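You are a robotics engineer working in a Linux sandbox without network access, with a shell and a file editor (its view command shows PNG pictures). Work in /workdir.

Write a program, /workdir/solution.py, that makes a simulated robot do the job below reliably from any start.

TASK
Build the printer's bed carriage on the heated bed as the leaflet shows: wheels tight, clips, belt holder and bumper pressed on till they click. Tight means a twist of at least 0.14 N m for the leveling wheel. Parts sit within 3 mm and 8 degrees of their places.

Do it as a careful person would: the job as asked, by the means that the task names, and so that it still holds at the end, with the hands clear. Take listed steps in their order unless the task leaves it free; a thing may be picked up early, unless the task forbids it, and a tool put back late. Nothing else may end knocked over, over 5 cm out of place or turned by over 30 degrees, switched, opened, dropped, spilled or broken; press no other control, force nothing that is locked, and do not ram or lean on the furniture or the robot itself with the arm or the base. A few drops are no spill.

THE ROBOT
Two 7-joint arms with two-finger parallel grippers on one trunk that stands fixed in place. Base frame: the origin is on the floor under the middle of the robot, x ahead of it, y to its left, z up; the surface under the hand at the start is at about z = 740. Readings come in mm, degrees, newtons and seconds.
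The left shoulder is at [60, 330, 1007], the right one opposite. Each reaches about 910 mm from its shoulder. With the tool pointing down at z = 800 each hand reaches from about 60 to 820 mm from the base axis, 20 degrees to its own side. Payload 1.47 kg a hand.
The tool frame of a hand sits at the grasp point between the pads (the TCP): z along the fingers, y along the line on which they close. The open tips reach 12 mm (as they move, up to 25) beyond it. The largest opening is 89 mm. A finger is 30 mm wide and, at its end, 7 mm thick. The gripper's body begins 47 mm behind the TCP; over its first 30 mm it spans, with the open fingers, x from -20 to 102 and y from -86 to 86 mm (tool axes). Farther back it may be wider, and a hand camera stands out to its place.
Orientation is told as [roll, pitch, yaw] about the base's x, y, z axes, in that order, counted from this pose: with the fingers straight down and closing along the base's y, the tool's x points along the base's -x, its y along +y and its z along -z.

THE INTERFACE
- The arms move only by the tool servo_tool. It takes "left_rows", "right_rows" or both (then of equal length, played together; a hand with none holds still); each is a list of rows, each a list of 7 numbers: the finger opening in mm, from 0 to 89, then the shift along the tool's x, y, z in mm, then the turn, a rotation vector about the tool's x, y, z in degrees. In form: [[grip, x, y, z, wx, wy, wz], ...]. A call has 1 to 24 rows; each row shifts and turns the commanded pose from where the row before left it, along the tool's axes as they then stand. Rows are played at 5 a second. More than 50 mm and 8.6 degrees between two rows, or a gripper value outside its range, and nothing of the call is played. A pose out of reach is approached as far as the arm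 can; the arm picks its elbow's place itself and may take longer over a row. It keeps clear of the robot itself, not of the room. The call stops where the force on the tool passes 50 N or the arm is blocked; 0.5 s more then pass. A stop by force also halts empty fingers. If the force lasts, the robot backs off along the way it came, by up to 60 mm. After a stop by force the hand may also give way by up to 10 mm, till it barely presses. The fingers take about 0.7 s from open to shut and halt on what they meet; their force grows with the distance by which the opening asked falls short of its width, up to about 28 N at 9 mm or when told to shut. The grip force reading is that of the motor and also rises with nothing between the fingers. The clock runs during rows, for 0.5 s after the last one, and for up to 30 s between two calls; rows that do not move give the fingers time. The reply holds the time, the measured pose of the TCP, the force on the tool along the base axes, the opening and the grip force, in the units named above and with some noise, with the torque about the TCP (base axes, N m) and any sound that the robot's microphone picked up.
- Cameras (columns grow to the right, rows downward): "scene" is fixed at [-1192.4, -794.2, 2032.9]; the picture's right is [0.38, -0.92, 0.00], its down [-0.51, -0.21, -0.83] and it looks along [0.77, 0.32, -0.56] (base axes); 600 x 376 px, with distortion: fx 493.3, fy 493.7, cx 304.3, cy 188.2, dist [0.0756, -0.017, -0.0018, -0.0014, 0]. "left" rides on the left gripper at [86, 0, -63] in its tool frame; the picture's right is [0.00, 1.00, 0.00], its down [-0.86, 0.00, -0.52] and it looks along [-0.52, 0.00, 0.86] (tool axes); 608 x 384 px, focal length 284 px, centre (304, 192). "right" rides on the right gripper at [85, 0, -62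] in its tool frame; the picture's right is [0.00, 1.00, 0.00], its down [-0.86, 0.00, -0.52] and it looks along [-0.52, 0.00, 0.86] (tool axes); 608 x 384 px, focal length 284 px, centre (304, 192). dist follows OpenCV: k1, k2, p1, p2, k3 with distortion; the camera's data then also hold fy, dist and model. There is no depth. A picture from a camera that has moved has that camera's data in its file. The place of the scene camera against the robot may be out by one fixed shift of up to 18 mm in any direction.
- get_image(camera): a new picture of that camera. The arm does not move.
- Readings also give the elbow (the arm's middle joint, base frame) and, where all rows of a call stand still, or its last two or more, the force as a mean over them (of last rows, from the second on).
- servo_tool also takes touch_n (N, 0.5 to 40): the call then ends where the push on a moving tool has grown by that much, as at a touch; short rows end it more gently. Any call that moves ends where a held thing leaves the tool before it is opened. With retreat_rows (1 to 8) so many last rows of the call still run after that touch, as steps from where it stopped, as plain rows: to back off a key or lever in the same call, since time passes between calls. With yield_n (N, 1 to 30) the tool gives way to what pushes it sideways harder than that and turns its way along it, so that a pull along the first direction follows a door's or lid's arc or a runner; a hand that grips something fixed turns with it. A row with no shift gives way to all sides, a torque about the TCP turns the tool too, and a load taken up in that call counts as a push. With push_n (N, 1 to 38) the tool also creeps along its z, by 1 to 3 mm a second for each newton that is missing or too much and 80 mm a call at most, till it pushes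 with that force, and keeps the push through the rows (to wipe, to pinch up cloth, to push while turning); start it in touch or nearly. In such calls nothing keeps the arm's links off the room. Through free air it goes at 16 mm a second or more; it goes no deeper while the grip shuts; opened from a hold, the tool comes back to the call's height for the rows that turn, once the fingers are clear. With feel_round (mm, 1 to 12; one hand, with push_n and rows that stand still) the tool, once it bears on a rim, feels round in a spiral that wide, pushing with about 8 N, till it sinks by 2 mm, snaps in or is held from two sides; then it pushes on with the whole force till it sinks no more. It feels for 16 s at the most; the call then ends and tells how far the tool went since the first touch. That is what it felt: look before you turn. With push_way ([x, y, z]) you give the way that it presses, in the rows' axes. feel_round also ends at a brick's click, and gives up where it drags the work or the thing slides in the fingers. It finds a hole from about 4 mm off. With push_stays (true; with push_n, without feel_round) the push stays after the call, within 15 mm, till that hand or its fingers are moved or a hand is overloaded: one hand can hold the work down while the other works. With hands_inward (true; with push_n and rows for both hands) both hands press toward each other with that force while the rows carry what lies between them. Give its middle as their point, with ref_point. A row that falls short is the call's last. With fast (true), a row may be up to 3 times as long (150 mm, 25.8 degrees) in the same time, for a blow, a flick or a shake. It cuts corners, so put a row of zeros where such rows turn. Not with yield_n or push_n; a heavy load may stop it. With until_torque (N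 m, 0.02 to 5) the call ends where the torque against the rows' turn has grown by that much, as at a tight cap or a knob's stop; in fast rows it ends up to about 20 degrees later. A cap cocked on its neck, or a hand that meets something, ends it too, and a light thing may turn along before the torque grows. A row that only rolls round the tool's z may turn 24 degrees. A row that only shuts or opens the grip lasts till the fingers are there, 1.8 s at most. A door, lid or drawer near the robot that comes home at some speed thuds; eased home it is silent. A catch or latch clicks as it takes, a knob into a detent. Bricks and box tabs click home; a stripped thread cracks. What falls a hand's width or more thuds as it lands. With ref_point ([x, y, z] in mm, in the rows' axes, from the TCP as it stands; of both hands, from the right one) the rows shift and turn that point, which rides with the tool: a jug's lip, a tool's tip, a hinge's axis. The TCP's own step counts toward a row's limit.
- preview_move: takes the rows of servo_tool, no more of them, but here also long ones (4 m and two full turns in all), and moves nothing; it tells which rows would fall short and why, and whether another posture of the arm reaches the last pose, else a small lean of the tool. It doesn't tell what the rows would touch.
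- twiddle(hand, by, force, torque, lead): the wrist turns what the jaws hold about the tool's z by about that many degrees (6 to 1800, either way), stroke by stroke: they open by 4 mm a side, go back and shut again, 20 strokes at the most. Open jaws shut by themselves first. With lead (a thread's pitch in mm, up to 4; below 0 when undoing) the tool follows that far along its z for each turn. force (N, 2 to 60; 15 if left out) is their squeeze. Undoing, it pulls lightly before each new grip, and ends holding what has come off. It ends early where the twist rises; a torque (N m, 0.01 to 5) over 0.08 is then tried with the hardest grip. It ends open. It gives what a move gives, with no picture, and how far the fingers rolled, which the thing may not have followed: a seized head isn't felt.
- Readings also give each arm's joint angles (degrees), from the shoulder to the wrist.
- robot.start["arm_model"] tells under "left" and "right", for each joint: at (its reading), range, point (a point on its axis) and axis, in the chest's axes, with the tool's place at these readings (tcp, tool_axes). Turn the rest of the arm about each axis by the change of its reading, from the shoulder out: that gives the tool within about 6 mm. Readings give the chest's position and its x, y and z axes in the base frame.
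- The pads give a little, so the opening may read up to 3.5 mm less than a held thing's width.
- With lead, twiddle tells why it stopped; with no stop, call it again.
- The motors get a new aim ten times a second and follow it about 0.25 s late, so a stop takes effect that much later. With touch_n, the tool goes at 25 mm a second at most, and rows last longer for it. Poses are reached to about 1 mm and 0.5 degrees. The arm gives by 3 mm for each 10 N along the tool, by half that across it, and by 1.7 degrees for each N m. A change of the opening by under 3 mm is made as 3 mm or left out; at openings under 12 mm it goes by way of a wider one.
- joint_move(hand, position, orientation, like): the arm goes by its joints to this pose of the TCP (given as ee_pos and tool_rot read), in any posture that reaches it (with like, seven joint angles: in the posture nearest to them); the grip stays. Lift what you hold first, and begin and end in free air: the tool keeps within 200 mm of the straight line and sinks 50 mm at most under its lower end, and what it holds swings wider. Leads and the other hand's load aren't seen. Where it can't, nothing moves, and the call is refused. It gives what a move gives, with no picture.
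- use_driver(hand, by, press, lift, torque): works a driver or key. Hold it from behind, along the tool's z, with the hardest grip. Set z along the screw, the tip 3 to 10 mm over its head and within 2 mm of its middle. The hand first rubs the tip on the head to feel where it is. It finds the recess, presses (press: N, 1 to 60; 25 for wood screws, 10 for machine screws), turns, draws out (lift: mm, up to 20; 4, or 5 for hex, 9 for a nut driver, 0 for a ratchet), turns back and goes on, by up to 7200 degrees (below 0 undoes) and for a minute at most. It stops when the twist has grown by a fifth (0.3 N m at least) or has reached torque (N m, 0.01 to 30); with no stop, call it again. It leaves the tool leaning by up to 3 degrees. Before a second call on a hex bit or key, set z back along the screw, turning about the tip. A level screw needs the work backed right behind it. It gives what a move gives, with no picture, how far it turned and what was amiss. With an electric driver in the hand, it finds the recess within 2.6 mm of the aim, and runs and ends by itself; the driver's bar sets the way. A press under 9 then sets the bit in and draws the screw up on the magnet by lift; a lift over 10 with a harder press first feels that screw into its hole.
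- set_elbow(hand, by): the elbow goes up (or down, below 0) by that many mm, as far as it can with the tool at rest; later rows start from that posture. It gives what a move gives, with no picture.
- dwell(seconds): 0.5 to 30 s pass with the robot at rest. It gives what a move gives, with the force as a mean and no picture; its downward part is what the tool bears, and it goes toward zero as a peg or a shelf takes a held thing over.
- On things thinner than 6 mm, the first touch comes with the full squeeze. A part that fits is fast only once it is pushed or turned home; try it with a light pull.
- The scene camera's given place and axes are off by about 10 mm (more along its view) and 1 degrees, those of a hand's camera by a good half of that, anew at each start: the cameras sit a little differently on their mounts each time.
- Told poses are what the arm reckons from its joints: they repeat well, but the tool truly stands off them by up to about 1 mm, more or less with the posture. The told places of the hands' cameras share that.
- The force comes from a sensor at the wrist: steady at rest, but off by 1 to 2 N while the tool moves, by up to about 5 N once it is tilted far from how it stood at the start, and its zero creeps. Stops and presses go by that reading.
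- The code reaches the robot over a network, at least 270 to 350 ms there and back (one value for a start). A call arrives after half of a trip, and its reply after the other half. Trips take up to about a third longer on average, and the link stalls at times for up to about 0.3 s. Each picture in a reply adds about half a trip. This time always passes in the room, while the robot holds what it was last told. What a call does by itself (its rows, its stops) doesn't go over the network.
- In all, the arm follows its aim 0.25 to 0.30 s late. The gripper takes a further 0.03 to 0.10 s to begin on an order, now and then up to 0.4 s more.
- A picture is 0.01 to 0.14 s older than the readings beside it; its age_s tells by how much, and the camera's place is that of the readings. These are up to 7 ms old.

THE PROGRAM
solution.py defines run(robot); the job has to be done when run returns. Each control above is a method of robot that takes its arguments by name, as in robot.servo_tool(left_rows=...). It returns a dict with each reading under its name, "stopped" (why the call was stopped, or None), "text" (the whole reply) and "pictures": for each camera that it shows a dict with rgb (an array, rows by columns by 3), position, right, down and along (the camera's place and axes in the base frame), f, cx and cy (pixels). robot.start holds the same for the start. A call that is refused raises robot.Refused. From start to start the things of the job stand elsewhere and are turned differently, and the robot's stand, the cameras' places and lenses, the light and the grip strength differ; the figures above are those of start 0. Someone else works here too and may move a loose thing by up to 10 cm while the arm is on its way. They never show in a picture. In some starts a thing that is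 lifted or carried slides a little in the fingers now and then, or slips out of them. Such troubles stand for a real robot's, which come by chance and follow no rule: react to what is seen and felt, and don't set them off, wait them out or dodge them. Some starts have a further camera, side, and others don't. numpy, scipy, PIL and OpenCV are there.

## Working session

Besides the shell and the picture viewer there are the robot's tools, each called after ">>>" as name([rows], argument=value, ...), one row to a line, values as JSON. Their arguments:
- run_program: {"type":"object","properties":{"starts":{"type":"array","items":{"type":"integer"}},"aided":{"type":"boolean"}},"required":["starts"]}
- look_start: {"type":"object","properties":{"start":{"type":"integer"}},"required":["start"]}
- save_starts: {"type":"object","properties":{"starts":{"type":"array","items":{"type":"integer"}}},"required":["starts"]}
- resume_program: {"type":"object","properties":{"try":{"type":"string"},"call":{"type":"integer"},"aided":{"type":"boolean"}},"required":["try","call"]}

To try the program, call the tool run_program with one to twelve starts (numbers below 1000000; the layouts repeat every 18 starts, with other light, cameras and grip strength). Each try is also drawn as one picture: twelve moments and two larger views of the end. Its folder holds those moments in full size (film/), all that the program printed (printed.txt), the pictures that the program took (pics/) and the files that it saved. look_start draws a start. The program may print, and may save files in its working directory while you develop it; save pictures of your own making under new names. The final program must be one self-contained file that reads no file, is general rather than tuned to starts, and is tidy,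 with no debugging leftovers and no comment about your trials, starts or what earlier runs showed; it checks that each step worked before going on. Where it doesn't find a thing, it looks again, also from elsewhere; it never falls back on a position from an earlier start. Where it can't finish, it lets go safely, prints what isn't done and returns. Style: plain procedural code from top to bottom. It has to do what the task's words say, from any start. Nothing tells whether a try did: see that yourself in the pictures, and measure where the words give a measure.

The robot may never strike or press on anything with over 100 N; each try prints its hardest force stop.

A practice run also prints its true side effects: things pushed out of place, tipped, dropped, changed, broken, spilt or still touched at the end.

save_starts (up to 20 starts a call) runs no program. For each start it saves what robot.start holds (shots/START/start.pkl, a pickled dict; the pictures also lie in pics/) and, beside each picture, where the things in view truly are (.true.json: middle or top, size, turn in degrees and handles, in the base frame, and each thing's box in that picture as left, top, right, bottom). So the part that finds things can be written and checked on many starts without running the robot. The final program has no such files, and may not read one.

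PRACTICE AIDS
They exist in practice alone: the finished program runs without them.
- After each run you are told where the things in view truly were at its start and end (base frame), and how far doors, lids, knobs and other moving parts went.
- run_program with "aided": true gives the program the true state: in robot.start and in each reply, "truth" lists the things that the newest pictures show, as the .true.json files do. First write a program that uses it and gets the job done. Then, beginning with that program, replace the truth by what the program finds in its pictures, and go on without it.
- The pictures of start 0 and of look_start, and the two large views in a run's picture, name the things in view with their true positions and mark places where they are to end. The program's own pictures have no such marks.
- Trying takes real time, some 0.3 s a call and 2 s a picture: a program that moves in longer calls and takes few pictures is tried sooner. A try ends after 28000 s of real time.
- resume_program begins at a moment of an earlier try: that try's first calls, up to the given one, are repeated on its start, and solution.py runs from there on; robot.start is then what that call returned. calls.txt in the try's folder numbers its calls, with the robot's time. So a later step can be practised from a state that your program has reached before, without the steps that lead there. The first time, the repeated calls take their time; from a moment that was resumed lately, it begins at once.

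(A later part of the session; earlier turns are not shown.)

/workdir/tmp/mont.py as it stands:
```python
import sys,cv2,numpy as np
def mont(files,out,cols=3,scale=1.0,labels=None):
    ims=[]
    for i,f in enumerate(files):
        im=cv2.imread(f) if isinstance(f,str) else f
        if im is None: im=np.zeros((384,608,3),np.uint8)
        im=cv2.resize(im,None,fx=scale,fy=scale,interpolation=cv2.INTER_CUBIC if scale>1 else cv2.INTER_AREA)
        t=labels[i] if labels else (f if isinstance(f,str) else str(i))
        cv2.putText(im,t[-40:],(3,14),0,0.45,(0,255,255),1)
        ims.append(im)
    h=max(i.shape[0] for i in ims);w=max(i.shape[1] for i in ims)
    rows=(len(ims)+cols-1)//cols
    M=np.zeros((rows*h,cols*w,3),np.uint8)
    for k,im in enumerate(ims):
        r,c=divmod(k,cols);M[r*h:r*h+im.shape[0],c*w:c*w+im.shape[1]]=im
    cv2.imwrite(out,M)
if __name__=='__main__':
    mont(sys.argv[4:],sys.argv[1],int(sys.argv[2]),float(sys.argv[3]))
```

```bash
cd /workdir; cat src/h_parts.py src/i_plan.py
```

```text
# ---------------------------------------------------------------- finding the small parts

COLOURS = {"cover": "orange", "tall spacer": "red", "wheel": "yellow", "clip": "green", "holder": "purple",
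           "short spacer": "grey", "bearing": "grey", "bumper": "grey"}
UPRIGHT, TIPPED, ROLLED, OVERTURNED = (pose(turn=turn) for turn in ((0, 0, 0), (0, -90, 0), (90, 0, 0), (180, 0, 0)))
# The ways in which a part can rest, the usual one first, each with the turn after which it looks the same.
RESTS = {"cover": [(UPRIGHT, 360)], "plate": [(UPRIGHT, 360)],
         "tall spacer": [(UPRIGHT, 1), (TIPPED, 180)],
         "short spacer": [(UPRIGHT, 1), (TIPPED, 180)],
         "wheel": [(UPRIGHT, 1), (TIPPED, 180)],
         "bearing": [(UPRIGHT, 180), (TIPPED, 1)],
         "clip": [(TIPPED, 360), (UPRIGHT, 180), (OVERTURNED, 180), (ROLLED, 360)],
         "bumper": [(UPRIGHT, 1), (TIPPED, 360), (OVERTURNED, 1)],
         "holder": [(UPRIGHT, 180), (TIPPED, 360), (ROLLED, 360), (OVERTURNED, 180)]}
HOLES = {"short spacer": [(15 * UP, UP), (0 * UP, -UP)], "bumper": [(0 * UP, -UP)],
         "bearing": [(7.5 * UP + 12 * heading(end), heading(end)) for end in (0, 180)]}


def resting(kind, rest, spot, yaw):
    """The pose of a part that rests with its middle over a spot."""
    points = carry(rest, SHAPES[kind]["points"])
    foot = (points.min(0) + points.max(0)) / 2
    return level(*spot, yaw) @ shifted(rest, (-foot[0], -foot[1], -points[:, 2].min()))


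def part_colours(picture):
    """How well each pixel has each of the parts' colours."""
    colours = log_colours(picture) - cell["wood"][picture["hand"]] + (0.15, 0.33, 0)
    warm, red = colours[..., :2] @ heading(65)[:2], colours[..., :2] @ heading(-25)[:2]
    hue = np.degrees(np.arctan2(-red, warm))
    lit = ramp(picture["smooth"].max(2), 14, 24)
    wooden = ((np.abs(red) < 0.07) & (warm > 0.12) & (warm < 0.7)) * lit
    around = (cv2.blur(warm * wooden, (81, 81)) + 0.003) / (cv2.blur(wooden, (81, 81)) + 0.01)
    light = colours[..., 2] - cv2.blur(colours[..., 2] * wooden, (41, 41)) / (cv2.blur(wooden, (41, 41)) + 0.01)
    grey = lit * ramp(warm / around, 0.85, 0.5) * ramp(np.abs(red), 0.2, 0.12)
    return {"red": lit * ramp(red, 0.15, 0.35) * ramp(hue, -29, -35) * ramp(hue, -80, -65),
            "orange": lit * ramp(red, 0.03, 0.12) * ramp(hue, -38, -32) * ramp(hue, -4, -9),
            "yellow": lit * ramp(red, -0.08, -0.18) * ramp(hue, 32, 24) * ramp(warm, 0.35, 0.55),
            "green": lit * ramp(red, -0.1, -0.28) * ramp(hue, 27, 36) * ramp(hue, 100, 85),
            "purple": lit * ramp(red, 0.12, 0.3) * ramp(hue, -85, -100) * ramp(hue, -160, -145),
            "grey": np.maximum(grey, ramp(light, -0.9, -1.3) * grown(cv2.erode(grey, np.ones((4, 4))), 9)),
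            "wood": wooden * ramp(warm / around, 0.5, 0.7)}


def silhouette(picture, shape, place):
    return paint(np.zeros(picture["rgb"].shape[:2], np.float32), outlines_in(picture, shape["bodies"], place), 1)


def grown(mask, by):
    return cv2.dilate(mask, np.ones((2 * by + 1, 2 * by + 1)))


def best_overlay(picture, mask, kind, rest, yaws, spot):
    """The pose near a spot in which the part's outline covers the mask best, and how well."""
    best = (-1.0, None)
    centre = project(picture, spot + 8 * UP)
    half = int(30 * picture["f"] / max(carry(inverse(picture["camera"]), spot)[2], 60)) + 6
    window = cv2.getRectSubPix(mask, (3 * half, 3 * half), tuple(centre))
    for yaw in yaws:
        outlines = outlines_in(picture, SHAPES[kind]["bodies"], resting(kind, rest, spot, yaw))
        drawn = paint(np.zeros((2 * half, 2 * half), np.float32), [each - centre + half - 0.5 for each in outlines], 1)
        covered, near = (cv2.matchTemplate(window, each, cv2.TM_CCORR) for each in (drawn, grown(drawn, half // 5)))
        scores = covered / np.sqrt(drawn.sum() * (near + 1))
        if scores.max() > best[0]:
            shift = np.array(np.unravel_index(scores.argmax(), scores.shape))[::-1] - half / 2
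            found = onto_height(picture, centre + shift, spot[2] + 8) - 8 * UP
            best = (float(scores.max()), resting(kind, rest, found, yaw))
    return best


def hole_contrast(picture, kind, place):
    """Above 0 if the part's holes that face the camera look dark, below 0 if they do not."""
    eye = carry(inverse(place), picture["camera"][:3, 3])
    light = log_colours(picture)[..., 2]
    for centre, normal in HOLES.get(kind, []):
        facing = np.dot(eye - centre, normal) / length(eye - centre)
        if facing > 0.3:
            hole = cv2.getRectSubPix(light, (3, 3), tuple(project(picture, carry(place, centre)))).min()
            face = np.percentile(light[silhouette(picture, SHAPES[kind], place) > 0], 70)
            return 2 * ramp(face - hole, 0.2, 0.7) - 1
    return 0.0


def identify(picture, mask, kinds, spot):
    """The score, kind and pose of the part that a patch of colour shows."""
    guesses = [(0.0, None, None)]
    for kind in kinds:
        for k, (rest, period) in enumerate(RESTS[kind]):
            for first in range(0, period, 60):
                cover, place = best_overlay(picture, mask, kind, rest, range(0, period, 15)[first // 15:][:4], spot)
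                if cover > 0.6:
                    place, share = fit([picture], SHAPES[kind], place, (1.5, 1.5, 0.1, 0, 0, 5 * (period > 1)))
                    score = cover + 0.5 * share + 0.1 * hole_contrast(picture, kind, place) - 0.12 * (k > 0)
                    guesses.append((score, kind, place))
    return max(guesses, key=lambda guess: guess[0])


def loose_parts():
    return [thing for thing in things_that_are("loose") if thing["kind"] in COLOURS]


def table_pixels(picture):
    """A mask of the pixels in which a loose part can show."""
    free = open_pixels(picture)
    free[:3] = free[-3:] = free[:, :3] = free[:, -3:] = 0
    for thing in cell["things"]:
        if thing["kind"] != "rack" and not (thing["state"] == "loose" and thing["kind"] in COLOURS):
            free *= 1 - grown(silhouette(picture, thing["shape"], thing["place"]), 2)
    return free


def share_of(mask, drawn):
    return float((mask * drawn).sum() / max(drawn.sum(), 1))


def patches_of(picture, mask):
    """The spots on the table where the mask has a patch of about a part's size."""
    solid = cv2.morphologyEx((mask > 0.5).astype(np.uint8), cv2.MORPH_OPEN, np.ones((3, 3)))
    _, _, boxes, centres = cv2.connectedComponentsWithStats(cv2.morphologyEx(solid, cv2.MORPH_CLOSE, np.ones((5, 5))))
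    for (left, top, wide, high, size), centre in zip(boxes[1:], centres[1:]):
        spot = onto_height(picture, centre, TABLE + 8) - 8 * UP
        sight = spot - picture["camera"][:3, 3]
        area = size * (sight @ picture["camera"][:3, 2] / picture["f"]) ** 2
        whole = min(left, top, mask.shape[1] - left - wide, mask.shape[0] - top - high) > 4
        if whole and 70 < area < 4000 and -sight[2] > 0.5 * length(sight):
            yield spot


def note_sighting(kind, place, quality):
    """Keep a sighting, unless something was seen better in the same place."""
    new = new_thing(kind, place, "loose", quality=quality)
    rivals = [thing for thing in loose_parts() if length((middle_of(thing) - middle_of(new))[:2]) < 15]
    for thing in sorted(rivals, key=lambda thing: thing["quality"])[:-1]:
        forget(thing)


def note_parts(picture):
    """Bring the list of loose parts up to date with a picture."""
    colours, free = part_colours(picture), table_pixels(picture)
    for thing in loose_parts():
        drawn = silhouette(picture, thing["shape"], thing["place"])
        if share_of(free, grown(drawn, 4)) > 0.99 and share_of(colours["wood"], drawn) > 0.75:
            forget(thing)
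    for colour in sorted(set(COLOURS.values())):
        mask = colours[colour].astype(np.float32) * free
        for spot in patches_of(picture, mask):
            score, kind, place = identify(picture, mask, [kind for kind in COLOURS if COLOURS[kind] == colour], spot)
            if kind:
                drawn = silhouette(picture, SHAPES[kind], place)
                ring = (grown(drawn, 9) - grown(drawn, 3)) * free
                score -= 0.5 * (1 - share_of(colours["wood"], ring)) + 1.5 * (1 - share_of(free, grown(drawn, 1)))
                if score > 0.93:
                    note_sighting(kind, place, score - length(spot - picture["camera"][:3, 3]) / 1500)


# ---------------------------------------------------------------- choosing how to take a part and where to put it

# Where the pads pinch: the middle, the turn of the closing line from y, the width, and half the face's size.
# Only the first grip leaves the part free to go into its seat.
GRIPS = {"cover": [((11, -32, 8), 90, 20, (10, 8)), ((11, -32.5, 8), 0, 25, (10, 8))],
         "tall spacer": [((0, 0, 9), 0, 16, (4, 9))],
         "short spacer": [((0, 0, 7.5), 0, 16, (4, 7.5))],
         "plate": [((0, 0, 2), 90, 25, (12, 2))],
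         "wheel": [((0, 0, 7), 0, 38, (10, 7))],
         "bearing": [((0, 0, 7.5), 90, 24, (6, 6)), ((0, 0, 7.5), 0, 15, (12, 4))],
         "clip": [((0, 0, 11), 0, 30, (8, 11)), ((0, 0, 11), 90, 16, (15, 11))],
         "bumper": [((0, 0, 8), 0, 16, (4, 8))],
         "holder": [((0, 0, 10), 90, 18, (12, 10)), ((0, 0, 5), 0, 30, (9, 5))]}
# How high above a part's underside the finger tips have to stay: where it lies loose, and in its seat.
FLOORS = {"cover": (4.2, 4.2), "tall spacer": (2.5, 2.5), "short spacer": (2.5, 2.5), "plate": (-4, -4),
          "wheel": (2.5, 2.5), "bearing": (2.5, 7), "clip": (1.5, 6.5), "bumper": (2.5, 4), "holder": (2.5, 4)}
GAP = 13.0
RELAY_COST = 3.0


def lean_of(matrix):
    return float(np.degrees(np.arctan2(matrix[2, 0], -matrix[2, 2])))


def rest_of(kind, place):
    return int(np.argmax([rest[2, :3] @ place[2, :3] for rest, _ in RESTS[kind]]))


def alike(kind, place):
    """The poses in which the part looks the same as in this one."""
    middle = middle_of({"shape": SHAPES[kind], "place": place})
    period = RESTS[kind][rest_of(kind, place)][1]
    return np.array([level(*middle, turn) @ shifted(place, -middle) for turn in range(0, 360, max(period, 15))])


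@functools.cache
def grasps(kind, grip, rests, seating):
    """Poses of the tool on the part that suit both rests, each as deep as it may go, and their costs."""
    middle, turn, width, half = GRIPS[kind][grip]
    frame, tip = level(*middle, turn), tip_reach(width)
    stands = [resting(kind, RESTS[kind][rest][0], (0, 0, 0), 0) for rest in rests]
    face = carry(frame, list(itertools.product(np.linspace(-1, 1, 9) * half[0], [0], np.linspace(-1, 1, 9) * half[1])))
    backs = np.array(list(itertools.product(range(-14, 15), [0], np.arange(-tip - 8, -tip + 20, 0.5))))
    poses, costs = [], []
    for angle, flip in itertools.product(range(0, 360, 5), (0, 180)):
        turned = frame @ pose(turn=(0, angle, 0)) @ hand_pose((0, 0, 0), flip)
        leans = np.array([lean_of(stand @ turned) for stand in stands])
        if any(abs((stand @ turned)[2, 1]) > 0.1 for stand in stands) or leans.min() < -36 or leans.max() > 66:
            continue
        touched = carry(inverse(turned), face) - backs[:, None]
        shares = (ramp(np.abs(touched[..., 0]), 15, 13) * ramp(touched[..., 2], tip + 0.5, tip - 1.5)).mean(1)
        clear = [np.min([carry(stand @ turned, backs + (15 * side, 0, tip))[:, 2] for side in SIDES], 0) - floor
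                 for stand, floor in zip(stands, (FLOORS[kind][0], FLOORS[kind][seating]))]
        for extra in (0, 4, 8):
            worth = shares * (clear[0] > extra - 0.01) * (clear[1] > -0.01)
            best = (worth - 0.004 * np.abs(backs[:, 0]) + 0.0001 * backs[:, 2]).argmax()
            if worth[best] > 0.2 and (kind != "plate" or abs(leans[0]) < 21):
                poses.append(turned @ pose(backs[best]))
                costs.append(2 * max(0, 0.7 - worth[best]) + 0.015 * np.abs(leans).sum() + 0.5 * grip + 0.4 * extra)
    return np.array(poses), np.array(costs)


def grasp_costs(hand, part, places, poses, width, maps):
    """The cost of each grasp on each of the part's places, higher where such a grasp has failed."""
    tools = (places[:, None] @ poses).reshape(-1, 4, 4)
    costs = strain(hand, tools, (width + 3, width + GAP), maps)
    for failed in cell["failed"]:
        near = np.linalg.norm(tools[:, :3, 3] - failed[:3, 3], axis=1) < 25
        costs += 1.5 * near * ((tools[:, :3, :3] * failed[:3, :3]).sum((1, 2)) > 2.75)
    return costs.reshape(len(places), len(poses))


def best_transfer(part, start, goal, seating, maps):
    """The cheapest way to take a part from one pose to another in a single hold."""
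    kind, best = part["kind"], {"cost": np.inf}
    starts, goals = alike(kind, start), alike(kind, goal)
    for grip, hand in itertools.product(range(1 if seating else len(GRIPS[kind])), HANDS):
        poses, costs = grasps(kind, grip, (rest_of(kind, start), rest_of(kind, goal)), seating)
        if len(poses):
            width = GRIPS[kind][grip][2]
            taking, giving = (grasp_costs(hand, part, ends, poses, width, maps) for ends in (starts, goals))
            costs = costs + taking.min(0) + giving.min(0) + flat_gap(start, goal) / 500 + 0.3 * (hand != cell["busy"])
            k = costs.argmin()
            if costs[k] < best["cost"]:
                best = {"cost": costs[k], "part": part, "hand": hand, "grasp": poses[k], "width": width,
                        "start": starts[taking[:, k].argmin()], "goal": goals[giving[:, k].argmin()],
                        "seating": seating}
    return best


def relay_spots(without):
    """A few bare spots among the things on the table that both hands reach with ease."""
    spots = VIEW_GRID[::6, ::6].reshape(-1, 3) + TABLE * UP
    spots = spots[(spots[:, :2] @ cell["area"][:, :2].T + cell["area"][:, 2]).max(1) < 0]
    reaches = np.array([np.linalg.norm((spots - SHOULDERS[hand])[:, :2], axis=1) for hand in HANDS])
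    costs = np.abs(reaches - 480).max(0) + 60 * (height_at(height_map(60, without), spots) > TABLE)
    costs[height_at(height_map(42, without), spots) > TABLE] = np.inf
    chosen = []
    while len(chosen) < 7 and np.isfinite(costs.min()):
        chosen.append(spots[costs.argmin()])
        costs[np.linalg.norm(spots - chosen[-1], axis=1) < 80] = np.inf
    return chosen


def best_relay(part, goal, maps):
    """The first leg of the cheapest way to the goal with a new hold taken on the table."""
    kind, best = part["kind"], {"cost": np.inf}
    for spot, rest in itertools.product(relay_spots(part), sorted({0, rest_of(kind, part["place"]), rest_of(kind, goal)})):
        turn, period = RESTS[kind][rest]
        for yaw in range(0, period, 30):
            between = resting(kind, turn, spot, yaw)
            first = best_transfer(part, part["place"], between, False, maps)
            if first["cost"] + RELAY_COST < best["cost"]:
                cost = first["cost"] + RELAY_COST + min(best_transfer(part, between, goal, True, maps)["cost"], 20)
                if cost < best["cost"]:
                    best = dict(first, cost=cost)
    return best


def plan_next_move(kind, goal):
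    """Which part to take toward the goal, with which hand, and how."""
    maps = [(part, clearance_maps(part)) for part in things_that_are("loose", kind)]
    plans = [best_transfer(part, part["place"], goal, True, each) for part, each in maps]
    if kind != "plate" and min(plan["cost"] for plan in plans) > RELAY_COST + 3:
        plans += [best_relay(part, goal, each) for part, each in maps]
    plan = min(plans, key=lambda plan: plan["cost"])
    if np.isinf(plan["cost"]):
        raise Snag(f"no hand can take the {kind}")
    return plan


def turning_range(wheel):
    """The hand, its grasp and the bearings between which it turns a wheel farthest in one stroke."""
    maps, best = clearance_maps(wheel), (30.0, None)
    for hand, (grasp, cost) in itertools.product(HANDS, zip(*grasps("wheel", 0, (0, 0), True))):
        if -1 < lean_of(grasp) < 16 and grasp[0, 0] > 0 and cost < 1.5:
            sides = outward(hand, wheel["place"][:3, 3]) + np.arange(-130, 131, 5)
            tools = np.array([level(*wheel["place"][:3, 3], side) @ grasp for side in sides])
            ends = np.flatnonzero(np.diff(np.r_[False, strain(hand, tools, (38, 38 + GAP), maps) < 2.9, False]))
            for first, last in zip(sides[ends[::2]], sides[ends[1::2] - 1]):
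                worth = last - first - 5 * lean_of(grasp) + 20 * (hand == cell["busy"])
                if worth > best[0]:
                    best = (worth, (hand, grasp, last, first))
    if best[1] is None:
        raise Snag("no hand can turn the wheel")
    return best[1]


def pressing_pose(part):
    """The hand, and the pose in which its shut finger tips stand on top of a part."""
    top = carry(part["place"], part["shape"]["points"][:, 2].max() * UP) + tip_reach(0) * UP
    poses = np.array([hand_pose(top, side) for side in range(0, 360, 15)])
    maps = clearance_maps(part)
    costs = np.array([strain(hand, poses, [0], maps) + 0.5 * (hand != cell["busy"]) for hand in HANDS])
    if np.isinf(costs.min()):
        raise Snag(f"no hand can press the {part['kind']}")
    hand, k = np.unravel_index(costs.argmin(), costs.shape)
    return HANDS[hand], poses[k]
```

```bash
cd /workdir; cat src/j_handle.py src/k_job.py; cat tmp/trace.py tmp/lg.py tmp/ed.py
```

```text
# ---------------------------------------------------------------- handling the parts

HOVER = 45.0
# How high above its place a part first meets its screw, pin or seat, and where it stops once it is in.
ENTRIES = {"cover": (28, 0), "tall spacer": (28, 0), "short spacer": (25, 0), "plate": (10, 0), "wheel": (6, 3),
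           "bearing": (3.5, 0), "clip": (5.5, 1), "bumper": (7.5, 1.7), "holder": (6, 1.7)}
TIGHT = 0.25


def force_on(hand):
    return np.array(reading(hand, "wrist_force"))


def hold_still(hand, rows=3, **options):
    return play(hand, [cell["aim"][hand]] * rows, **options)


def touch_down(hand, goal, stride=1.0, force=4.0):
    """Go down to the goal or to a touch; returns the height that is left."""
    move(hand, goal, stride=stride, touch_n=force)
    return tool(hand)[2, 3] - goal[2, 3]


def reach_down(hand, goal):
    """Lower the open fingers round a part."""
    settle(hand, raised(goal, 22), 0.6)
    if touch_down(hand, goal, 2.5, 6) > 2.5:
        raise Snag("a finger met something")
    settle(hand, goal, 0.6)


def ease(hand, unloaded):
    """Give way until nothing pushes on the tool."""
    for _ in range(5):
        load = force_on(hand) - unloaded
        if length(load) < 2.5:
            break
        move(hand, shifted(cell["aim"][hand], load * (0.13, 0.13, 0.22)))
    cell["aim"][hand] = tool(hand)


def measure(picture, thing, spread):
    """The pose of a thing as the picture shows it close to where it is thought to be, or None."""
    kind = thing["kind"]
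    turns = RESTS[kind][rest_of(kind, thing["place"])][1] > 1
    place, share = fit([picture], thing["shape"], thing["place"], (*spread[:3], 0, 0, spread[3] * turns))
    if kind in COLOURS:
        drawn = silhouette(picture, thing["shape"], place) * open_pixels(picture)
        if share_of(part_colours(picture)[COLOURS[kind]], drawn) < 0.25:
            return None
    return place if share > 0.4 else None


def check_width(hand, width):
    if not -4 < reading(hand, "width") - width < 3:
        raise Snag(f"the {hand} hand does not hold the part")


def pick(plan):
    """Look at the part from close by and take hold of it."""
    part, hand, grasp, width = (plan[key] for key in ("part", "hand", "grasp", "width"))
    part["place"] = plan["start"]
    cell["failed"].append(part["place"] @ grasp)
    travel(hand, raised(part["place"] @ grasp, HOVER), width + GAP)
    picture = take_picture(hand)
    place = measure(picture, part, (3, 3, 0.1, 2 if part["kind"] == "plate" else 5))
    if place is None:
        forget(part)
        cell["lost"].append(middle_of(part))
        raise Snag(f"the {part['kind']} is not where it was")
    part.update(place=place, quality=2.0)
    note_parts(picture)
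    part["quality"] = 0.0
    goal = place @ grasp
    if np.isinf(strain(hand, goal[None], (width + 3, width + GAP - 3), clearance_maps(part))[0]):
        raise Snag(f"no room for the fingers at the {part['kind']}")
    reach_down(hand, goal)
    set_grip(hand, 0)
    check_width(hand, width)
    cell["failed"].pop()
    middle = np.array(GRIPS[part["kind"]][0][0])
    shift = carry(inverse(tool(hand)) @ place, middle) - carry(inverse(grasp), middle)
    forget(part)
    cell["held"] = dict(part, hand=hand, width=width, grasp=shifted(inverse(grasp), shift * (1, 0, 1)))


def look_past_part(hand):
    """Check that the held part sits as it was taken; returns a picture for measuring what lies beyond it."""
    held = cell["held"]
    check_width(hand, held["width"])
    picture = take_picture(hand)
    spread = (1.0, 0.2, 0.2, 0.1, 0.3, 0.3)
    place, share = fit([picture], held["shape"], tool(hand) @ held["grasp"], spread, tool(hand)[:3, :3])
    if share > 0.4:
        held["grasp"] = inverse(tool(hand)) @ place
    picture["blockers"].append((held["shape"]["bodies"], tool(hand) @ held["grasp"]))
    return picture


def let_go(hand, place, state):
    """Open the fingers and lift them off; returns the part."""
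    held, cell["held"] = cell["held"], None
    part = new_thing(held["kind"], place, state)
    set_grip(hand, held["width"] + GAP - 3)
    move(hand, raised(cell["aim"][hand], 20), stride=5)
    move(hand, raised(cell["aim"][hand], HOVER - 20))
    return part


def set_down(place):
    """Put the held part down loose."""
    hand = cell["held"]["hand"]
    goal = place @ inverse(cell["held"]["grasp"])
    follow(hand, raised(goal, 20))
    settle(hand, raised(goal, 12), 0.8)
    unloaded = force_on(hand)
    touch_down(hand, raised(goal, -4), 1.0, 3)
    ease(hand, unloaded)
    let_go(hand, place, "loose")


def enter(hand, goal, rim, rest):
    """Lower the held part onto its screw, pin or seat and feel for the way in; true if it went in."""
    settle(hand, raised(goal, rim + 5), 0.3)
    unloaded = force_on(hand)
    touch_down(hand, raised(goal, rest - 3))
    if tool(hand)[2, 3] - goal[2, 3] > rest + min(2.0, 0.35 * (rim - rest)):
        hold_still(hand, push_n=6, feel_round=4)
    inside = tool(hand)[2, 3] - goal[2, 3] < (rim + rest) / 2 + 0.2
    ease(hand, unloaded)
    return inside


def seat(base, offset):
    """Put the held part in its place on the bed or the plate; returns the part."""
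    held = cell["held"]
    hand, (rim, rest) = held["hand"], ENTRIES[held["kind"]]
    follow(hand, raised(base["place"] @ offset @ inverse(held["grasp"]), rim + 10))
    for _ in range(3):
        place, share = fit([look_past_part(hand)], base["shape"], base["place"], (1, 1, 0.05, 0, 0, 0.2))
        if share > 0.4:
            base["place"] = place
        goal = base["place"] @ offset @ inverse(held["grasp"])
        if enter(hand, goal, rim, rest):
            check_width(hand, held["width"])
            return let_go(hand, base["place"] @ offset, "fitted")
        move(hand, raised(cell["aim"][hand], 10), stride=4)
    raise Snag(f"the {held['kind']} does not go in")


def mean_twist(hand, poses):
    """Play the poses, stand still, and tell the torque about the upright."""
    play(hand, poses + [poses[-1]] * 2)
    return reading(hand, "torque")[2]


def tighten(wheel):
    """Screw a wheel down, stroke by stroke, until it resists with the torque that counts as tight."""
    hand, grasp, first, last = turning_range(wheel)
    centre = wheel["place"][:3, 3] + UP

    def arc(start, end, step):
        return [level(*centre, side) @ grasp for side in np.linspace(start, end, int(abs(end - start) / step) + 2)[1:]]

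    travel(hand, raised(level(*centre, first) @ grasp, 25), 38 + GAP)
    reach_down(hand, level(*centre, first) @ grasp)
    turned = 0
    while turned < 3000:
        unloaded, zero = force_on(hand), reading(hand, "torque")[2]
        set_grip(hand, 0)
        check_width(hand, 38)
        centre += 0.08 * (force_on(hand) - unloaded) * (1, 1, 0)
        side, twist = last, 0.0
        if not play(hand, arc(first, last, 8.3), until_torque=0.1):
            side = first - (first - bearing_of((tool(hand) @ inverse(grasp))[:3, 0]) + 20) % 360 + 20
            while twist < TIGHT and side > last - 10:
                side -= 3
                twist = mean_twist(hand, [level(*centre, side) @ grasp]) - zero
        loaded = force_on(hand)
        set_grip(hand, 38 + GAP)
        if twist >= TIGHT:
            move(hand, raised(cell["aim"][hand], HOVER), stride=10)
            return
        centre += 0.08 * (loaded - force_on(hand)) * (1, 1, 0)
        turned += first - side
        play(hand, arc(side, first, 22), fast=True)
    raise Snag("the wheel does not get tight")


def press(part):
    """Press a part straight down with the shut finger tips until it clicks."""
    hand, goal = pressing_pose(part)
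    travel(hand, raised(goal, 25), 0)
    settle(hand, raised(goal, 8), 0.5)
    unloaded = force_on(hand)
    touch_down(hand, raised(goal, -3))
    clicked = False
    for _ in range(12):
        load = force_on(hand) - unloaded
        clicked = "heard: snap" in cell["reply"]["text"]
        if clicked or load[2] > 42:
            break
        move(hand, shifted(cell["aim"][hand], load * (0.12, 0.12, 0) - UP * min(2.0, 0.25 * (45 - load[2]))))
    ease(hand, unloaded)
    move(hand, raised(cell["aim"][hand], 30))
    if not clicked:
        raise Snag(f"the {part['kind']} does not click")


# ---------------------------------------------------------------- the job

# The leaflet's steps: the part, what it goes on, and its pose there.
STEPS = ([("cover", "bed", level(*CORNERS[0], 0))]
         + [("tall spacer", "bed", level(*corner, 0)) for corner in CORNERS[1:]]
         + [("short spacer", "bed", level(*CORNERS[0], 3)), ("plate", "bed", level(0, 0, 18))]
         + [("wheel", "plate", level(*corner, 4)) for corner in CORNERS]
         + [("bearing", "plate", level(*seat, 6)) for seat in SEATS]
         + [("clip", "plate", level(*seat, 4)) for seat in SEATS]
         + [("bumper", "plate", level(-85, 0, 4)), ("holder", "plate", level(0, 0, 4))])
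BED_VIEWS = ((240, 0, 35), (220, 120, 25), (190, 30, 0), (230, -90, 15))
SURVEYS = ((((-120, 130), (130, 130), (130, 390), (-120, 390)), 0, 40),
           (((-170, 20), (-170, 260), (0, 260), (170, 260), (170, 20), (20, 500)), 40, 20),
           (((-150, 130), (150, 130), (150, 400), (-150, 400), (0, 620)), -50, 30))


def only(kind):
    return next(thing for thing in cell["things"] if thing["kind"] == kind)


def missing(kind):
    """How many parts of this kind are not accounted for."""
    return sum(step[0] == kind for step in STEPS) - sum(thing["kind"] == kind for thing in cell["things"])


def survey(hand, spots, twist, lean):
    """Pictures of the table on one hand's side of the bed."""
    for ahead, aside in spots:
        try:
            yield look_at(hand, carry(only("bed")["place"], (ahead, sign_of(hand) * aside, TABLE - BED_TOP)), 270,
                          sign_of(hand) * twist, lean)
        except Snag:
            continue


def find_workplace():
    """Find the bed and the leaflet, calibrate both hand cameras on the bed, and find everything else."""
    for hand in HANDS:
        move(hand, shifted(tool(hand), parking(hand)[:3, 3] - tool(hand)[:3, 3]))
        straighten(hand, parking(hand))
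    wide = {hand: look_at(hand, (600, sign_of(hand) * 130, TABLE), 360, sign_of(hand) * 20, 50) for hand in HANDS}
    bed = new_thing("bed", find_bed(wide.values())[1], "fixed")
    new_thing("leaflet", find_leaflet(wide.values())[1], "fixed")
    plate = new_thing("plate", find_plate(wide.values(), TABLE + REST_HEIGHT)[1], "loose")
    pictures = []
    for hand in reversed(HANDS):
        target = carry(bed["place"], (-20, 20 * sign_of(hand), 0))
        views = [look_at(hand, target, distance, sign_of(hand) * twist, lean) for distance, twist, lean in BED_VIEWS]
        table = list(survey(hand, *SURVEYS[0]))
        cell["mount"][hand], bed["place"], _, _ = calibrate([wide[hand]] + views + table[:2], cell["mount"][hand], bed["place"])
        cell["wood"][hand] = np.median([wood_colour(picture) for picture in table], 0)
        pictures += [dict(picture, camera=picture["tool"] @ cell["mount"][hand]) for picture in views + table]
    plate["place"] = find_plate(pictures, TABLE + REST_HEIGHT)[1]
    new_thing("rest", raised(plate["place"], -REST_HEIGHT), "fixed")
    new_thing("rack", find_rack(pictures, bed["place"])[1], "fixed")
    for picture in pictures:
        note_parts(picture)
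    look_for(COLOURS)
    cell["area"] = ConvexHull([middle_of(thing)[:2] for thing in things_that_are("loose") + [bed]]).equations


def look_for(kinds):
    """Look where parts went missing, and then all over the table, until none of these kinds is short."""
    while cell["lost"]:
        spot = cell["lost"].pop()
        note_parts(look_at(nearer_hand(spot), spot, 250, 0, 25))
    for (spots, twist, lean), hand in itertools.product(SURVEYS[1:] + SURVEYS[:1], reversed(HANDS)):
        pictures = survey(hand, spots, twist, lean)
        while any(missing(kind) > 0 for kind in kinds) and (picture := next(pictures, None)):
            note_parts(picture)


def recover():
    """Get the hand that was at work free and empty."""
    hand, held = cell["busy"], cell["held"]
    cell["aim"][hand] = tool(hand)
    if held and abs(reading(hand, "width") - held["width"]) < 8:
        move(hand, raised(tool(hand), 30), stride=6)
        set_down(held["place"])
    elif held:
        cell["held"] = None
        cell["lost"].append(np.array([*tool(hand)[:2, 3], TABLE]))
    move(hand, raised(tool(hand), 40), stride=6, grip=max(cell["grip"][hand], reading(hand, "width") + 8))


def install(kind, base, offset):
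    """Bring a part of this kind to its place and fasten it."""
    for _ in range(8):
        try:
            if cell["lost"] or not things_that_are("loose", kind):
                look_for([kind])
            if not things_that_are("loose", kind):
                raise Snag(f"no {kind} is to be seen")
            plan = plan_next_move(kind, base["place"] @ offset)
            pick(plan)
            if not plan["seating"]:
                set_down(plan["goal"])
                continue
            part = seat(base, inverse(base["place"]) @ plan["goal"])
            picture = take_picture(plan["hand"])
            place = measure(picture, part, (1, 1, 1, 0.5 if kind == "plate" else 2))
            if kind == "plate" and place is not None:
                part["place"] = place
            if kind == "wheel":
                tighten(part)
            if kind in ("clip", "bumper", "holder"):
                press(part)
            return
        except Snag as snag:
            print(f"{snag}: trying again")
            recover()
    raise Snag(f"the {kind} could not be fitted")


def run(robot):
    cell.update(robot=robot, reply=robot.start, things=[], held=None, busy="left", failed=[], lost=[], wood={})
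    cell.update(aim={hand: tool(hand) for hand in HANDS}, grip={hand: WIDE_OPEN for hand in HANDS},
                mount={hand: told_mount(hand) for hand in HANDS})
    steps = list(STEPS)
    try:
        find_workplace()
        while steps:
            kind, base, offset = steps[0]
            install(kind, only(base), offset)
            steps.pop(0)
    except (Snag, robot.Refused) as trouble:
        print(f"Stopped: {trouble}. Not done: {', '.join(step[0] for step in steps)}.")
    for hand in HANDS:
        park(hand)


# ---- development tracing (not part of the final program)
import pickle,time,traceback
np.set_printoptions(precision=1,suppress=True,linewidth=200)
LOG=[];TR=open('trace.txt','w');NCALL=[0]
def tr(*a):
    print('%4d %4.0f'%(NCALL[0],cell['reply']['clock']),*a,file=TR,flush=True)
def extra(r):
    return ' '.join(l[:170] for l in r['text'].split('\n') if not l.startswith(('left_','right_','chest','clock','head','left joints','right joints','stops so far')))
def near_truth(at):
    T=[t for t in (cell.get('truth') or []) if 'centre' in t]
    if not T: return ''
    t=min(T,key=lambda t:length(np.array(t['centre'])-at));return 'TRUE %s %s y%s t%s'%(t['name'][-7:],np.array(t['centre'])-at,t.get('yaw'),t.get('tilt'))
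class Spy:
    def __init__(s,r): s.r=r;s.start=r.start;s.Refused=r.Refused
    def __getattr__(s,k):
        def call(**kw):
            NCALL[0]+=1
            r=getattr(s.r,k)(**kw)
            if k=='get_image': cell['truth']=r.get('truth');return r
            h=kw.get('hand') or ('left' if 'left_rows' in kw else 'right');e=extra(r);cell['reply']=r
            if e.strip() and (k!='joint_move' or r['stopped']): tr('   >',h[0],tool(h)[:3,3],'F',force_on(h),'w',r[h+'_width'],{a:b for a,b in kw.items() if 'rows' not in a},e.replace('the commanded pose','cp').replace('the force on the tool changed by as much as was asked','touch')[:150])
            return r
        return call
def wrapf(name,before=None,after=None):
    f=globals()[name]
    def g(*a,**k):
        if before: before(*a,**k)
        r=f(*a,**k)
        if after: after(r,*a,**k)
        return r
    globals()[name]=g
def keep(p,h):
    LOG.append({k:v for k,v in p.items() if k!='smooth'}|{'blockers':list(p['blockers']),'truth':cell.get('truth'),'call':NCALL[0],'held':cell['held'] and {k:v for k,v in cell['held'].items() if k!='shape'},'things':[{k:v for k,v in t.items() if k!='shape'} for t in cell['things']]})
wrapf('take_picture',after=keep)
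wrapf('install',before=lambda k,b,o:(tr('==',k,o[:2,3]),STATES.__setitem__(NCALL[0],pickle.dumps({a:b for a,b in cell.items() if a not in('robot','reply','things','truth')}|{'things':[{k:v for k,v in t.items() if k!='shape'} for t in cell['things']]}))))
STATES={}
wrapf('plan_next_move',after=lambda p,*a:tr('plan',p['hand'],'seat' if p['seating'] else 'RELAY',p['start'][:3,3],p['goal'][:3,3],'lean %.0f/%.0f cost %.1f'%(lean_of(p['start']@p['grasp']),lean_of(p['goal']@p['grasp']),p['cost'])))
def _meas(r,p,t,s):
    tr('measure',t['kind'],None if r is None else (r[:3,3]-t['place'][:3,3],turn_of(r@inverse(t['place']))[2].round(1)),near_truth(middle_of(dict(t,place=t['place'] if r is None else r))))
wrapf('measure',after=_meas)
def true_in_hand(h):
    H=cell['held'];T=[t for t in (cell.get('truth') or []) if 'centre' in t and H['kind'] in t['name']]
    if not T: return None
    t=min(T,key=lambda t:length(np.array(t['centre'])-tool(h)[:3,3]));return carry(inverse(tool(h)),t['centre']),wrap(t['yaw']-tilt_and_side(tool(h))[1]),t.get('tilt')
def _pk(r,p):
    h=p['hand'];tr('held w',reading(h,'width'));take_picture(h);cell['t0']=true_in_hand(h)
wrapf('pick',after=_pk)
def slid(h):
    a,b=cell.get('t0'),true_in_hand(h)
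    if a and b: tr('SLID' if length(b[0]-a[0])>1.8 else 'kept',cell['held']['kind'],b[0]-a[0],'yaw %.0f'%wrap(b[1]-a[1]),'tilt',a[2],b[2],'w',reading(h,'width'))
def _lg(h,place,state):
    if state=='loose': take_picture(h);slid(h)
wrapf('let_go',before=_lg)
def _lp(h): cell['g0']=cell['held']['grasp']
def _lp2(p,h):
    slid(h);H=cell['held'];T=tool(h);q=dict(p,blockers=p['blockers'][:1]);Q,s=fit([q],H['shape'],T@cell['g0'],(3,.3,3,1,6,2),T[:3,:3]);Q=inverse(T)@Q
    tr('inhand',(H['grasp']-cell['g0'])[:3,3],'free',(Q-cell['g0'])[:3,3],turn_of(Q@inverse(cell['g0'])),'%.2f'%s,near_truth(middle_of(dict(H,place=T@H['grasp']))))
wrapf('look_past_part',_lp,_lp2)
wrapf('enter',after=lambda r,h,g,*a:tr('enter',r,tool(h)[:3,3]-g[:3,3]))
wrapf('mean_twist',after=lambda r,h,p:tr('twist %.2f'%r,force_on(h)))
wrapf('turning_range',after=lambda r,w:tr('turn',r[0],'%.0f %.0f lean %.0f'%(r[2],r[3],lean_of(r[1]))))
wrapf('recover',before=lambda:tr('RECOVER',traceback.format_exc().strip().split('\n')[-1]))
wrapf('ease',before=lambda h,u:tr('ease',force_on(h)-u) if length(force_on(h)-u)>8 else 0)
wrapf('find_workplace',after=lambda r:tr('found',only('bed')['place'][:3,3],{k:missing(k) for k in COLOURS if missing(k)}))
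_run=run
def run(robot):
    try: _run(Spy(robot))
    except BaseException:
        tr(traceback.format_exc());raise
    finally:
        tr('END');pickle.dump(LOG,open('log.pkl','wb'));pickle.dump(STATES,open('states.pkl','wb'))
from dev import *
def load(d):
    L=pickle.load(open('/workdir/runs/%s/log.pkl'%d,'rb'))
    for p in L: p['smooth']=cv2.GaussianBlur(p['rgb'].astype(np.float32),(0,0),0.6)
    return L
def upright(im): return im[::-1,::-1]
if __name__=='__main__':
    L=load(sys.argv[1]);a,b=int(sys.argv[2]),int(sys.argv[3]);ims=[];lab=[]
    for p in L:
        if a<=p['call']<=b:
            H=p['held']
            if H and len(sys.argv)>4:
                q=dict(p,blockers=p['blockers'][:1]);ims.append(upright(overlay(q,SHAPES[H['kind']],p['tool']@H['grasp'],300,25)).copy());lab.append(str(p['call']))
            elif len(sys.argv)<=4: ims.append(p['rgb'][:,:,::-1].copy());lab.append(str(p['call']))
    mont(ims,'a.png',5 if len(sys.argv)>4 else 3,1.0,lab)
def sub(f,a,b,n=1):
    p='/workdir/src/'+f if not f.startswith('/') else f;s=open(p).read()
    assert s.count(a)>=1,('missing',f,a[:70])
    assert n==0 or s.count(a)==n,('count',s.count(a),a[:70])
    open(p,'w').write(s.replace(a,b))
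def redo(f,name,new):
    import re
    p='/workdir/src/'+f;s=open(p).read();m=re.search(r'^def %s\(.*?(?=^\S|\Z)'%name,s,re.S|re.M);assert m,name
    i=s.index('\n',m.start());j=re.search(r'\n\n\n\S|\Z',s[i:]).start()+i
    t=s[:m.start()]+new.strip('\n')+(s[j:] if j<len(s) else '\n') if new else s[:m.start()].rstrip('\n')+(s[j:] if j<len(s) else '\n')
    open(p,'w').write(t)
```

```bash
cd /workdir; ls runs/027_start4; cat tmp/dev.py; grep -v '^\s*[0-9]* *[0-9]*    >' runs/027_start2/trace.txt | grep -v twist | cut -c1-190 | tail -90
```

```text
calls.txt
film
film.png
log.pkl
pics
printed.txt
solution.py
states.pkl
trace.txt
import glob,sys,pickle
exec(''.join(open(f).read() for f in sorted(glob.glob('/workdir/src/[a-y]_*.py'))))
from mont import mont
np.set_printoptions(precision=2,suppress=True,linewidth=170)
def conv(p):
    C=np.eye(4);C[:3,:3]=np.stack([p['right'],p['down'],p['along']],1);C[:3,3]=p['position']
    q=dict(p);q.update(camera=C,centre=np.array([303.5,191.5]),blockers=[],smooth=cv2.GaussianBlur(p['rgb'].astype(np.float32),(0,0),0.6))
    if 'tcp' in p:
        T=np.eye(4);T[:3,:3]=p['R'];T[:3,3]=p['tcp'];q['tool']=T
        w=p['w']/2;q['blockers']=[([box((-17,17),(s*(w-1),s*(w+14)),(-60,15 if w>40 else 26)) for s in (-1,1)],T)]
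    return q
def overlay(p,shape,P,size=380,pad=6,c=None,r=None,dots=True):
    uv=project(p,carry(P,shape['points']));
    if c is None: c=(uv.min(0)+uv.max(0))/2;r=(uv.max(0)-uv.min(0)).max()/2+pad
    k=size/2/r;M=np.array([[-k,0,size/2+k*c[0]],[0,-k,size/2+k*c[1]]])
    im=cv2.warpAffine(p['rgb'][:,:,::-1],M,(size,size),flags=cv2.INTER_CUBIC);im=np.clip(255*(im/255.)**0.75,0,255).astype('u1')
    pts,n=visible_edges(p,shape,P)
    if dots:
      for u in project(p,carry(P,pts)):
        q=M@[*u,1];cv2.circle(im,(int(q[0]*8),int(q[1]*8)),7,(255,255,0),-1,cv2.LINE_AA,3)
    return im
def report(pics,shape,P,minn=8):
    # least-squares offset of every flat face / radius from the edge residuals
    import collections
    rows=[];keys={}
    for p,PP in zip(pics,P if isinstance(P,list) else [P]*len(pics)):
        pts,nr=visible_edges(p,shape,PP)
        if len(pts)<5: continue
        px,rates=edge_rates(p,pts,nr,PP,PP[:3,:3]);off,st=nearest_edges(edge_profiles(p,px,nr,5),1.6)
        from scipy.spatial import cKDTree
        idx=cKDTree(shape['at']).query(pts)[1]
        for j,i in enumerate(idx):
            e={}
            for n in {tuple(shape['one'][i].round(3)),tuple(shape['other'][i].round(3))}:
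                n=np.array(n);a=np.abs(n).argmax()
                k=('xyz'[a],round(pts[j][a],1)) if abs(n[a])>0.999 else ('r',)
                n=np.abs(n) if abs(n[a])>0.999 else n
                e[keys.setdefault(k,len(keys))]=rates[j,:3]@n
            rows.append((e,off[j],st[j]))
    A=np.zeros((len(rows),len(keys)))
    for i,(e,_,_) in enumerate(rows):
        for k,v in e.items(): A[i,k]=v
    b=np.array([r[1] for r in rows]);w0=np.array([r[2] for r in rows]);x=np.zeros(len(keys))
    for it in range(10):
        w=w0/(1+((b-A@x)/0.7)**2);x=np.linalg.solve(A.T@(A*w[:,None])+3*np.eye(len(x)),A.T@(w*b))
    print('   ',' '.join('%s%s:%+.2f'%(k[0],k[1] if len(k)>1 else '',x[i]) for k,i in sorted(keys.items()) if (w*(A[:,i]!=0)).sum()>minn))
 413  914 turn right 169 -91 lean 0
 453 1027 == bearing [34.3 42. ]
 453 1027 plan right seat [ 581.7 -371.5  740. ] [626.3  -7.8 773. ] lean -0/-0 cost 1.3
 457 1034 measure bearing (array([-0.6,  0.4, -0. ]), np.float64(0.2)) TRUE bearing [-0.1 -0.8 -0.5] y-160.0 t0
 462 1044 held w 23.9
 465 1048 kept bearing [-0.8 -0.3  0.9] yaw -0 tilt 0 0 w 23.9
 465 1048 inhand [-0.1 -0.  -0. ] free [-0. -0. -0.] [-0.1  0.   0.3] 0.87 TRUE bearing [ 0.2 -1.2 -0.4] y-91.0 t0
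 470 1056 enter True [0.6 0.3 0.2]
 474 1061 measure bearing (array([ 0.7,  1.3, -0.4]), np.float64(0.0)) TRUE bearing [ 0.6 -0.5 -0.1] y-91.0 t7
 474 1061 == bearing [  0. -42.]
 474 1061 plan right seat [ 649.9 -358.9  740. ] [590.7 -91.5 773. ] lean 0/-0 cost 1.2
 476 1067 measure bearing (array([ 0.3,  0. , -0. ]), np.float64(0.0)) TRUE bearing [-0.2 -1.2 -0.5] y-67.0 t0
 484 1078 held w 23.9
 487 1084 SLID bearing [-2.3 -1.   0.2] yaw -1 tilt 0 1 w 23.9
 487 1084 inhand [-0.3 -0.  -0. ] free [-2.9  0.   2.5] [ 0.  -0.1 -0.1] 0.89 TRUE bearing [-0.2 -0.2  0.3] y89.0 t1
 492 1093 enter True [ 0.3 -0.4  0.1]
 496 1098 measure bearing (array([ 0.4,  0.7, -0.4]), np.float64(0.0)) TRUE bearing [ 0.6 -2.6 -0.2] y89.0 t8
 496 1098 == bearing [-34.3  42. ]
 496 1098 plan right seat [ 767.9 -122.3  740. ] [557.5  -6.8 773. ] lean 15/15 cost 2.1
 498 1102 measure bearing None TRUE bearing [50.1 18.3  0.5] y-44.0 t149
 498 1102 RECOVER <run_path>.Snag: the bearing is not where it was
 501 1108 plan right RELAY [ 820. -105.  740.] [525. 145. 740.] lean 35/35 cost 7.2
 503 1115 measure bearing (array([ 2.8, -2.7, -0. ]), np.float64(1.8)) TRUE bearing [-4.8  3.7  0.5] y-44.0 t149
 511 1127 held w 15.2
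 517 1138 kept bearing [-0.4 -0.8  1.1] yaw -0 tilt 156 156 w 15.2
 520 1143 plan right seat [525. 145. 740.] [557.5  -6.8 773. ] lean 0/-0 cost 1.0
 522 1148 measure bearing (array([ 1.4,  1.9, -0. ]), np.float64(1.9)) TRUE bearing [ 0.6 -1.9  0.5] y-28.0 t166
 529 1159 held w 23.9
 532 1164 SLID bearing [-2.9 -0.6 -0.8] yaw -0 tilt 166 165 w 23.9
 532 1164 inhand [-0.2  0.  -0. ] free [ 0.4 -0.  -0.7] [-0.   0.1  0. ] 0.92 TRUE bearing [ 0.1 -0.8  0.3] y89.0 t165
 537 1172 enter True [-0.4  0.5  0.2]
 541 1177 measure bearing (array([-1.1,  0.9, -1.2]), np.float64(-0.1)) TRUE bearing [ 1.3 -0.1  0.7] y89.0 t169
 541 1177 == clip [34.3 42. ]
 541 1177 plan right RELAY [ 421.6 -455.8  748. ] [ 420. -335.  740.] lean -30/60 cost 6.7
 543 1188 measure clip (array([ 0.7,  0.1, -0. ]), np.float64(-0.6)) TRUE ng clip [-0.2 -0.   0. ] y117.0 t90
 548 1196 held w 29.4
 553 1207 kept clip [ 0.1 -0.6 -0.9] yaw -1 tilt 90 1 w 29.4
 556 1211 plan right seat [ 420. -335.  740.] [626.4  -7.5 771. ] lean 0/-0 cost 1.0
 558 1215 measure clip (array([ 0.5,  0.3, -0. ]), np.float64(0.0)) TRUE ng clip [-0.5 -0.3  0. ] y150.0 t0
 563 1224 held w 29.4
 566 1228 SLID clip [1.3 1.4 1.9] yaw -0 tilt 0 0 w 29.4
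 566 1228 inhand [1.1 0.3 0.1] free [-2.6 -0.2  5.8] [ 0.1  3.6 -0.2] 0.83 TRUE ng clip [-0.3 -0.7 -1.8] y89.0 t0
 569 1240 enter True [-1.6 -2.7  3.2]
 573 1244 measure clip (array([-2.4, -1.6, -0.1]), np.float64(0.5)) TRUE ng clip [ 0.2 -1.5  1.1] y90.0 t0
 588 1266 ease [-4.1 -2.1 25. ]
 594 1273 == clip [  0. -42.]
 594 1273 plan right seat [ 439.7 -250.6  748. ] [591.1 -90.5 771. ] lean 65/-25 cost 6.6
 596 1283 measure clip (array([ 1.1, -0.5, -0. ]), np.float64(0.6)) TRUE ng clip [-1.  -0.2  0. ] y-54.0 t90
 602 1292 held w 29.4
 606 1300 SLID clip [0.6 1.1 4.2] yaw 1 tilt 90 0 w 29.4
 606 1300 inhand [ 0.9 -0.1  0.1] free [-3.8 -0.2  3.4] [ 0.7 -3.4  0.8] 0.69 TRUE ng clip [-2.  -1.3 -2.1] y-91.0 t0
 616 1329 enter False [-11.3  -2.2   6.1]
 618 1331 SLID clip [0.1 1.1 2.8] yaw 1 tilt 90 7 w 29.4
 618 1331 inhand [0. 0. 0.] free [-6.6  0.   3.7] [ 0.4 -6.6  0.6] 0.77 TRUE ng clip [-2.  -1.3 -0.5] y-92.0 t7
 627 1359 enter False [-12.2  -2.4   5.8]
 629 1360 SLID clip [-1.1  1.7  1.2] yaw 2 tilt 90 7 w 29.4
 629 1360 inhand [-1.  0.  0.] free [-6.8  0.   2.8] [ 0.6 -7.5  0.3] 0.79 TRUE ng clip [-1.4 -1.9  1. ] y-91.0 t7
 637 1388 enter True [-3.4 -1.   3.5]
 641 1392 measure clip (array([-0.6, -0.8,  1.1]), np.float64(-0.3)) TRUE ng clip [-1.1 -1.3  1.8] y-89.0 t25
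 657 1414 ease [-5.3 -2.3 31.9]
 663 1421 RECOVER <run_path>.Snag: the clip does not click
 664 1424 plan right RELAY [ 524.2 -511.5  748. ] [ 409. -275.  748.] lean -0/0 cost 23.7
 666 1432 measure clip (array([ 0.1,  0.2, -0. ]), np.float64(0.1)) TRUE ng clip [-0.9 -1.   0. ] y12.0 t90
 671 1440 held w 29.4
 677 1451 kept clip [-0.9 -0.5  0.1] yaw -0 tilt 90 90 w 29.4
 680 1455 plan right RELAY [ 409. -275.  748.] [ 409. -275.  748.] lean 0/0 cost 23.0
 682 1460 measure clip (array([ 0.1,  0.5, -0. ]), np.float64(-2.5)) TRUE ng clip [ 0.9 -1.   0. ] y89.0 t90
 688 1470 held w 30.1
 693 1477 kept clip [ 0.1  0.8 -0. ] yaw 1 tilt 90 90 w 30.1
 696 1482 plan right RELAY [ 409. -275.  748.] [ 409. -275.  748.] lean 0/0 cost 23.0
 698 1487 measure clip (array([-0.7,  0.9, -0. ]), np.float64(-2.4)) TRUE ng clip [ 0.8 -1.4  0. ] y89.0 t90
 702 1494 held w 29.4
 707 1502 kept clip [ 0.3 -0.5  0.1] yaw -0 tilt 90 90 w 29.4
 710 1507 plan right RELAY [ 409. -275.  748.] [ 409. -275.  748.] lean 0/0 cost 23.0
 712 1511 measure clip (array([ 0.1,  0.9, -0. ]), np.float64(-2.2)) TRUE ng clip [ 0.9 -0.5  0. ] y90.0 t90
 716 1519 held w 30.1
 721 1527 kept clip [-0.2  0.1 -0. ] yaw -0 tilt 90 90 w 30.1
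 724 1532 plan right RELAY [ 409. -275.  748.] [ 409. -275.  748.] lean 0/0 cost 23.0
 726 1536 measure clip (array([-0.3,  1.1, -0. ]), np.float64(-2.7)) TRUE ng clip [ 0.3 -0.6  0. ] y89.0 t90
 734 1549 held w 29.4
 739 1556 kept clip [0.6 0.2 0. ] yaw 0 tilt 90 90 w 29.4
 742 1561 plan right RELAY [ 409. -275.  748.] [ 409. -275.  748.] lean 0/0 cost 23.0
 744 1566 measure clip (array([ 0.1,  0.6, -0. ]), np.float64(-3.1)) TRUE ng clip [ 0.9 -1.1  0. ] y89.0 t90
 748 1574 held w 29.4
 753 1582 kept clip [ 0.2 -0.6 -0.1] yaw 0 tilt 90 90 w 29.4
 756 1587 plan right RELAY [ 409. -275.  748.] [ 409. -275.  748.] lean 0/0 cost 23.0
 758 1591 measure clip (array([-0. ,  0.8, -0. ]), np.float64(-2.5)) TRUE ng clip [ 1.  -0.4  0. ] y90.0 t90
 762 1599 held w 30.1
 767 1606 kept clip [-0.3 -0.2  0.1] yaw -1 tilt 90 90 w 30.1
 773 1620 END
```

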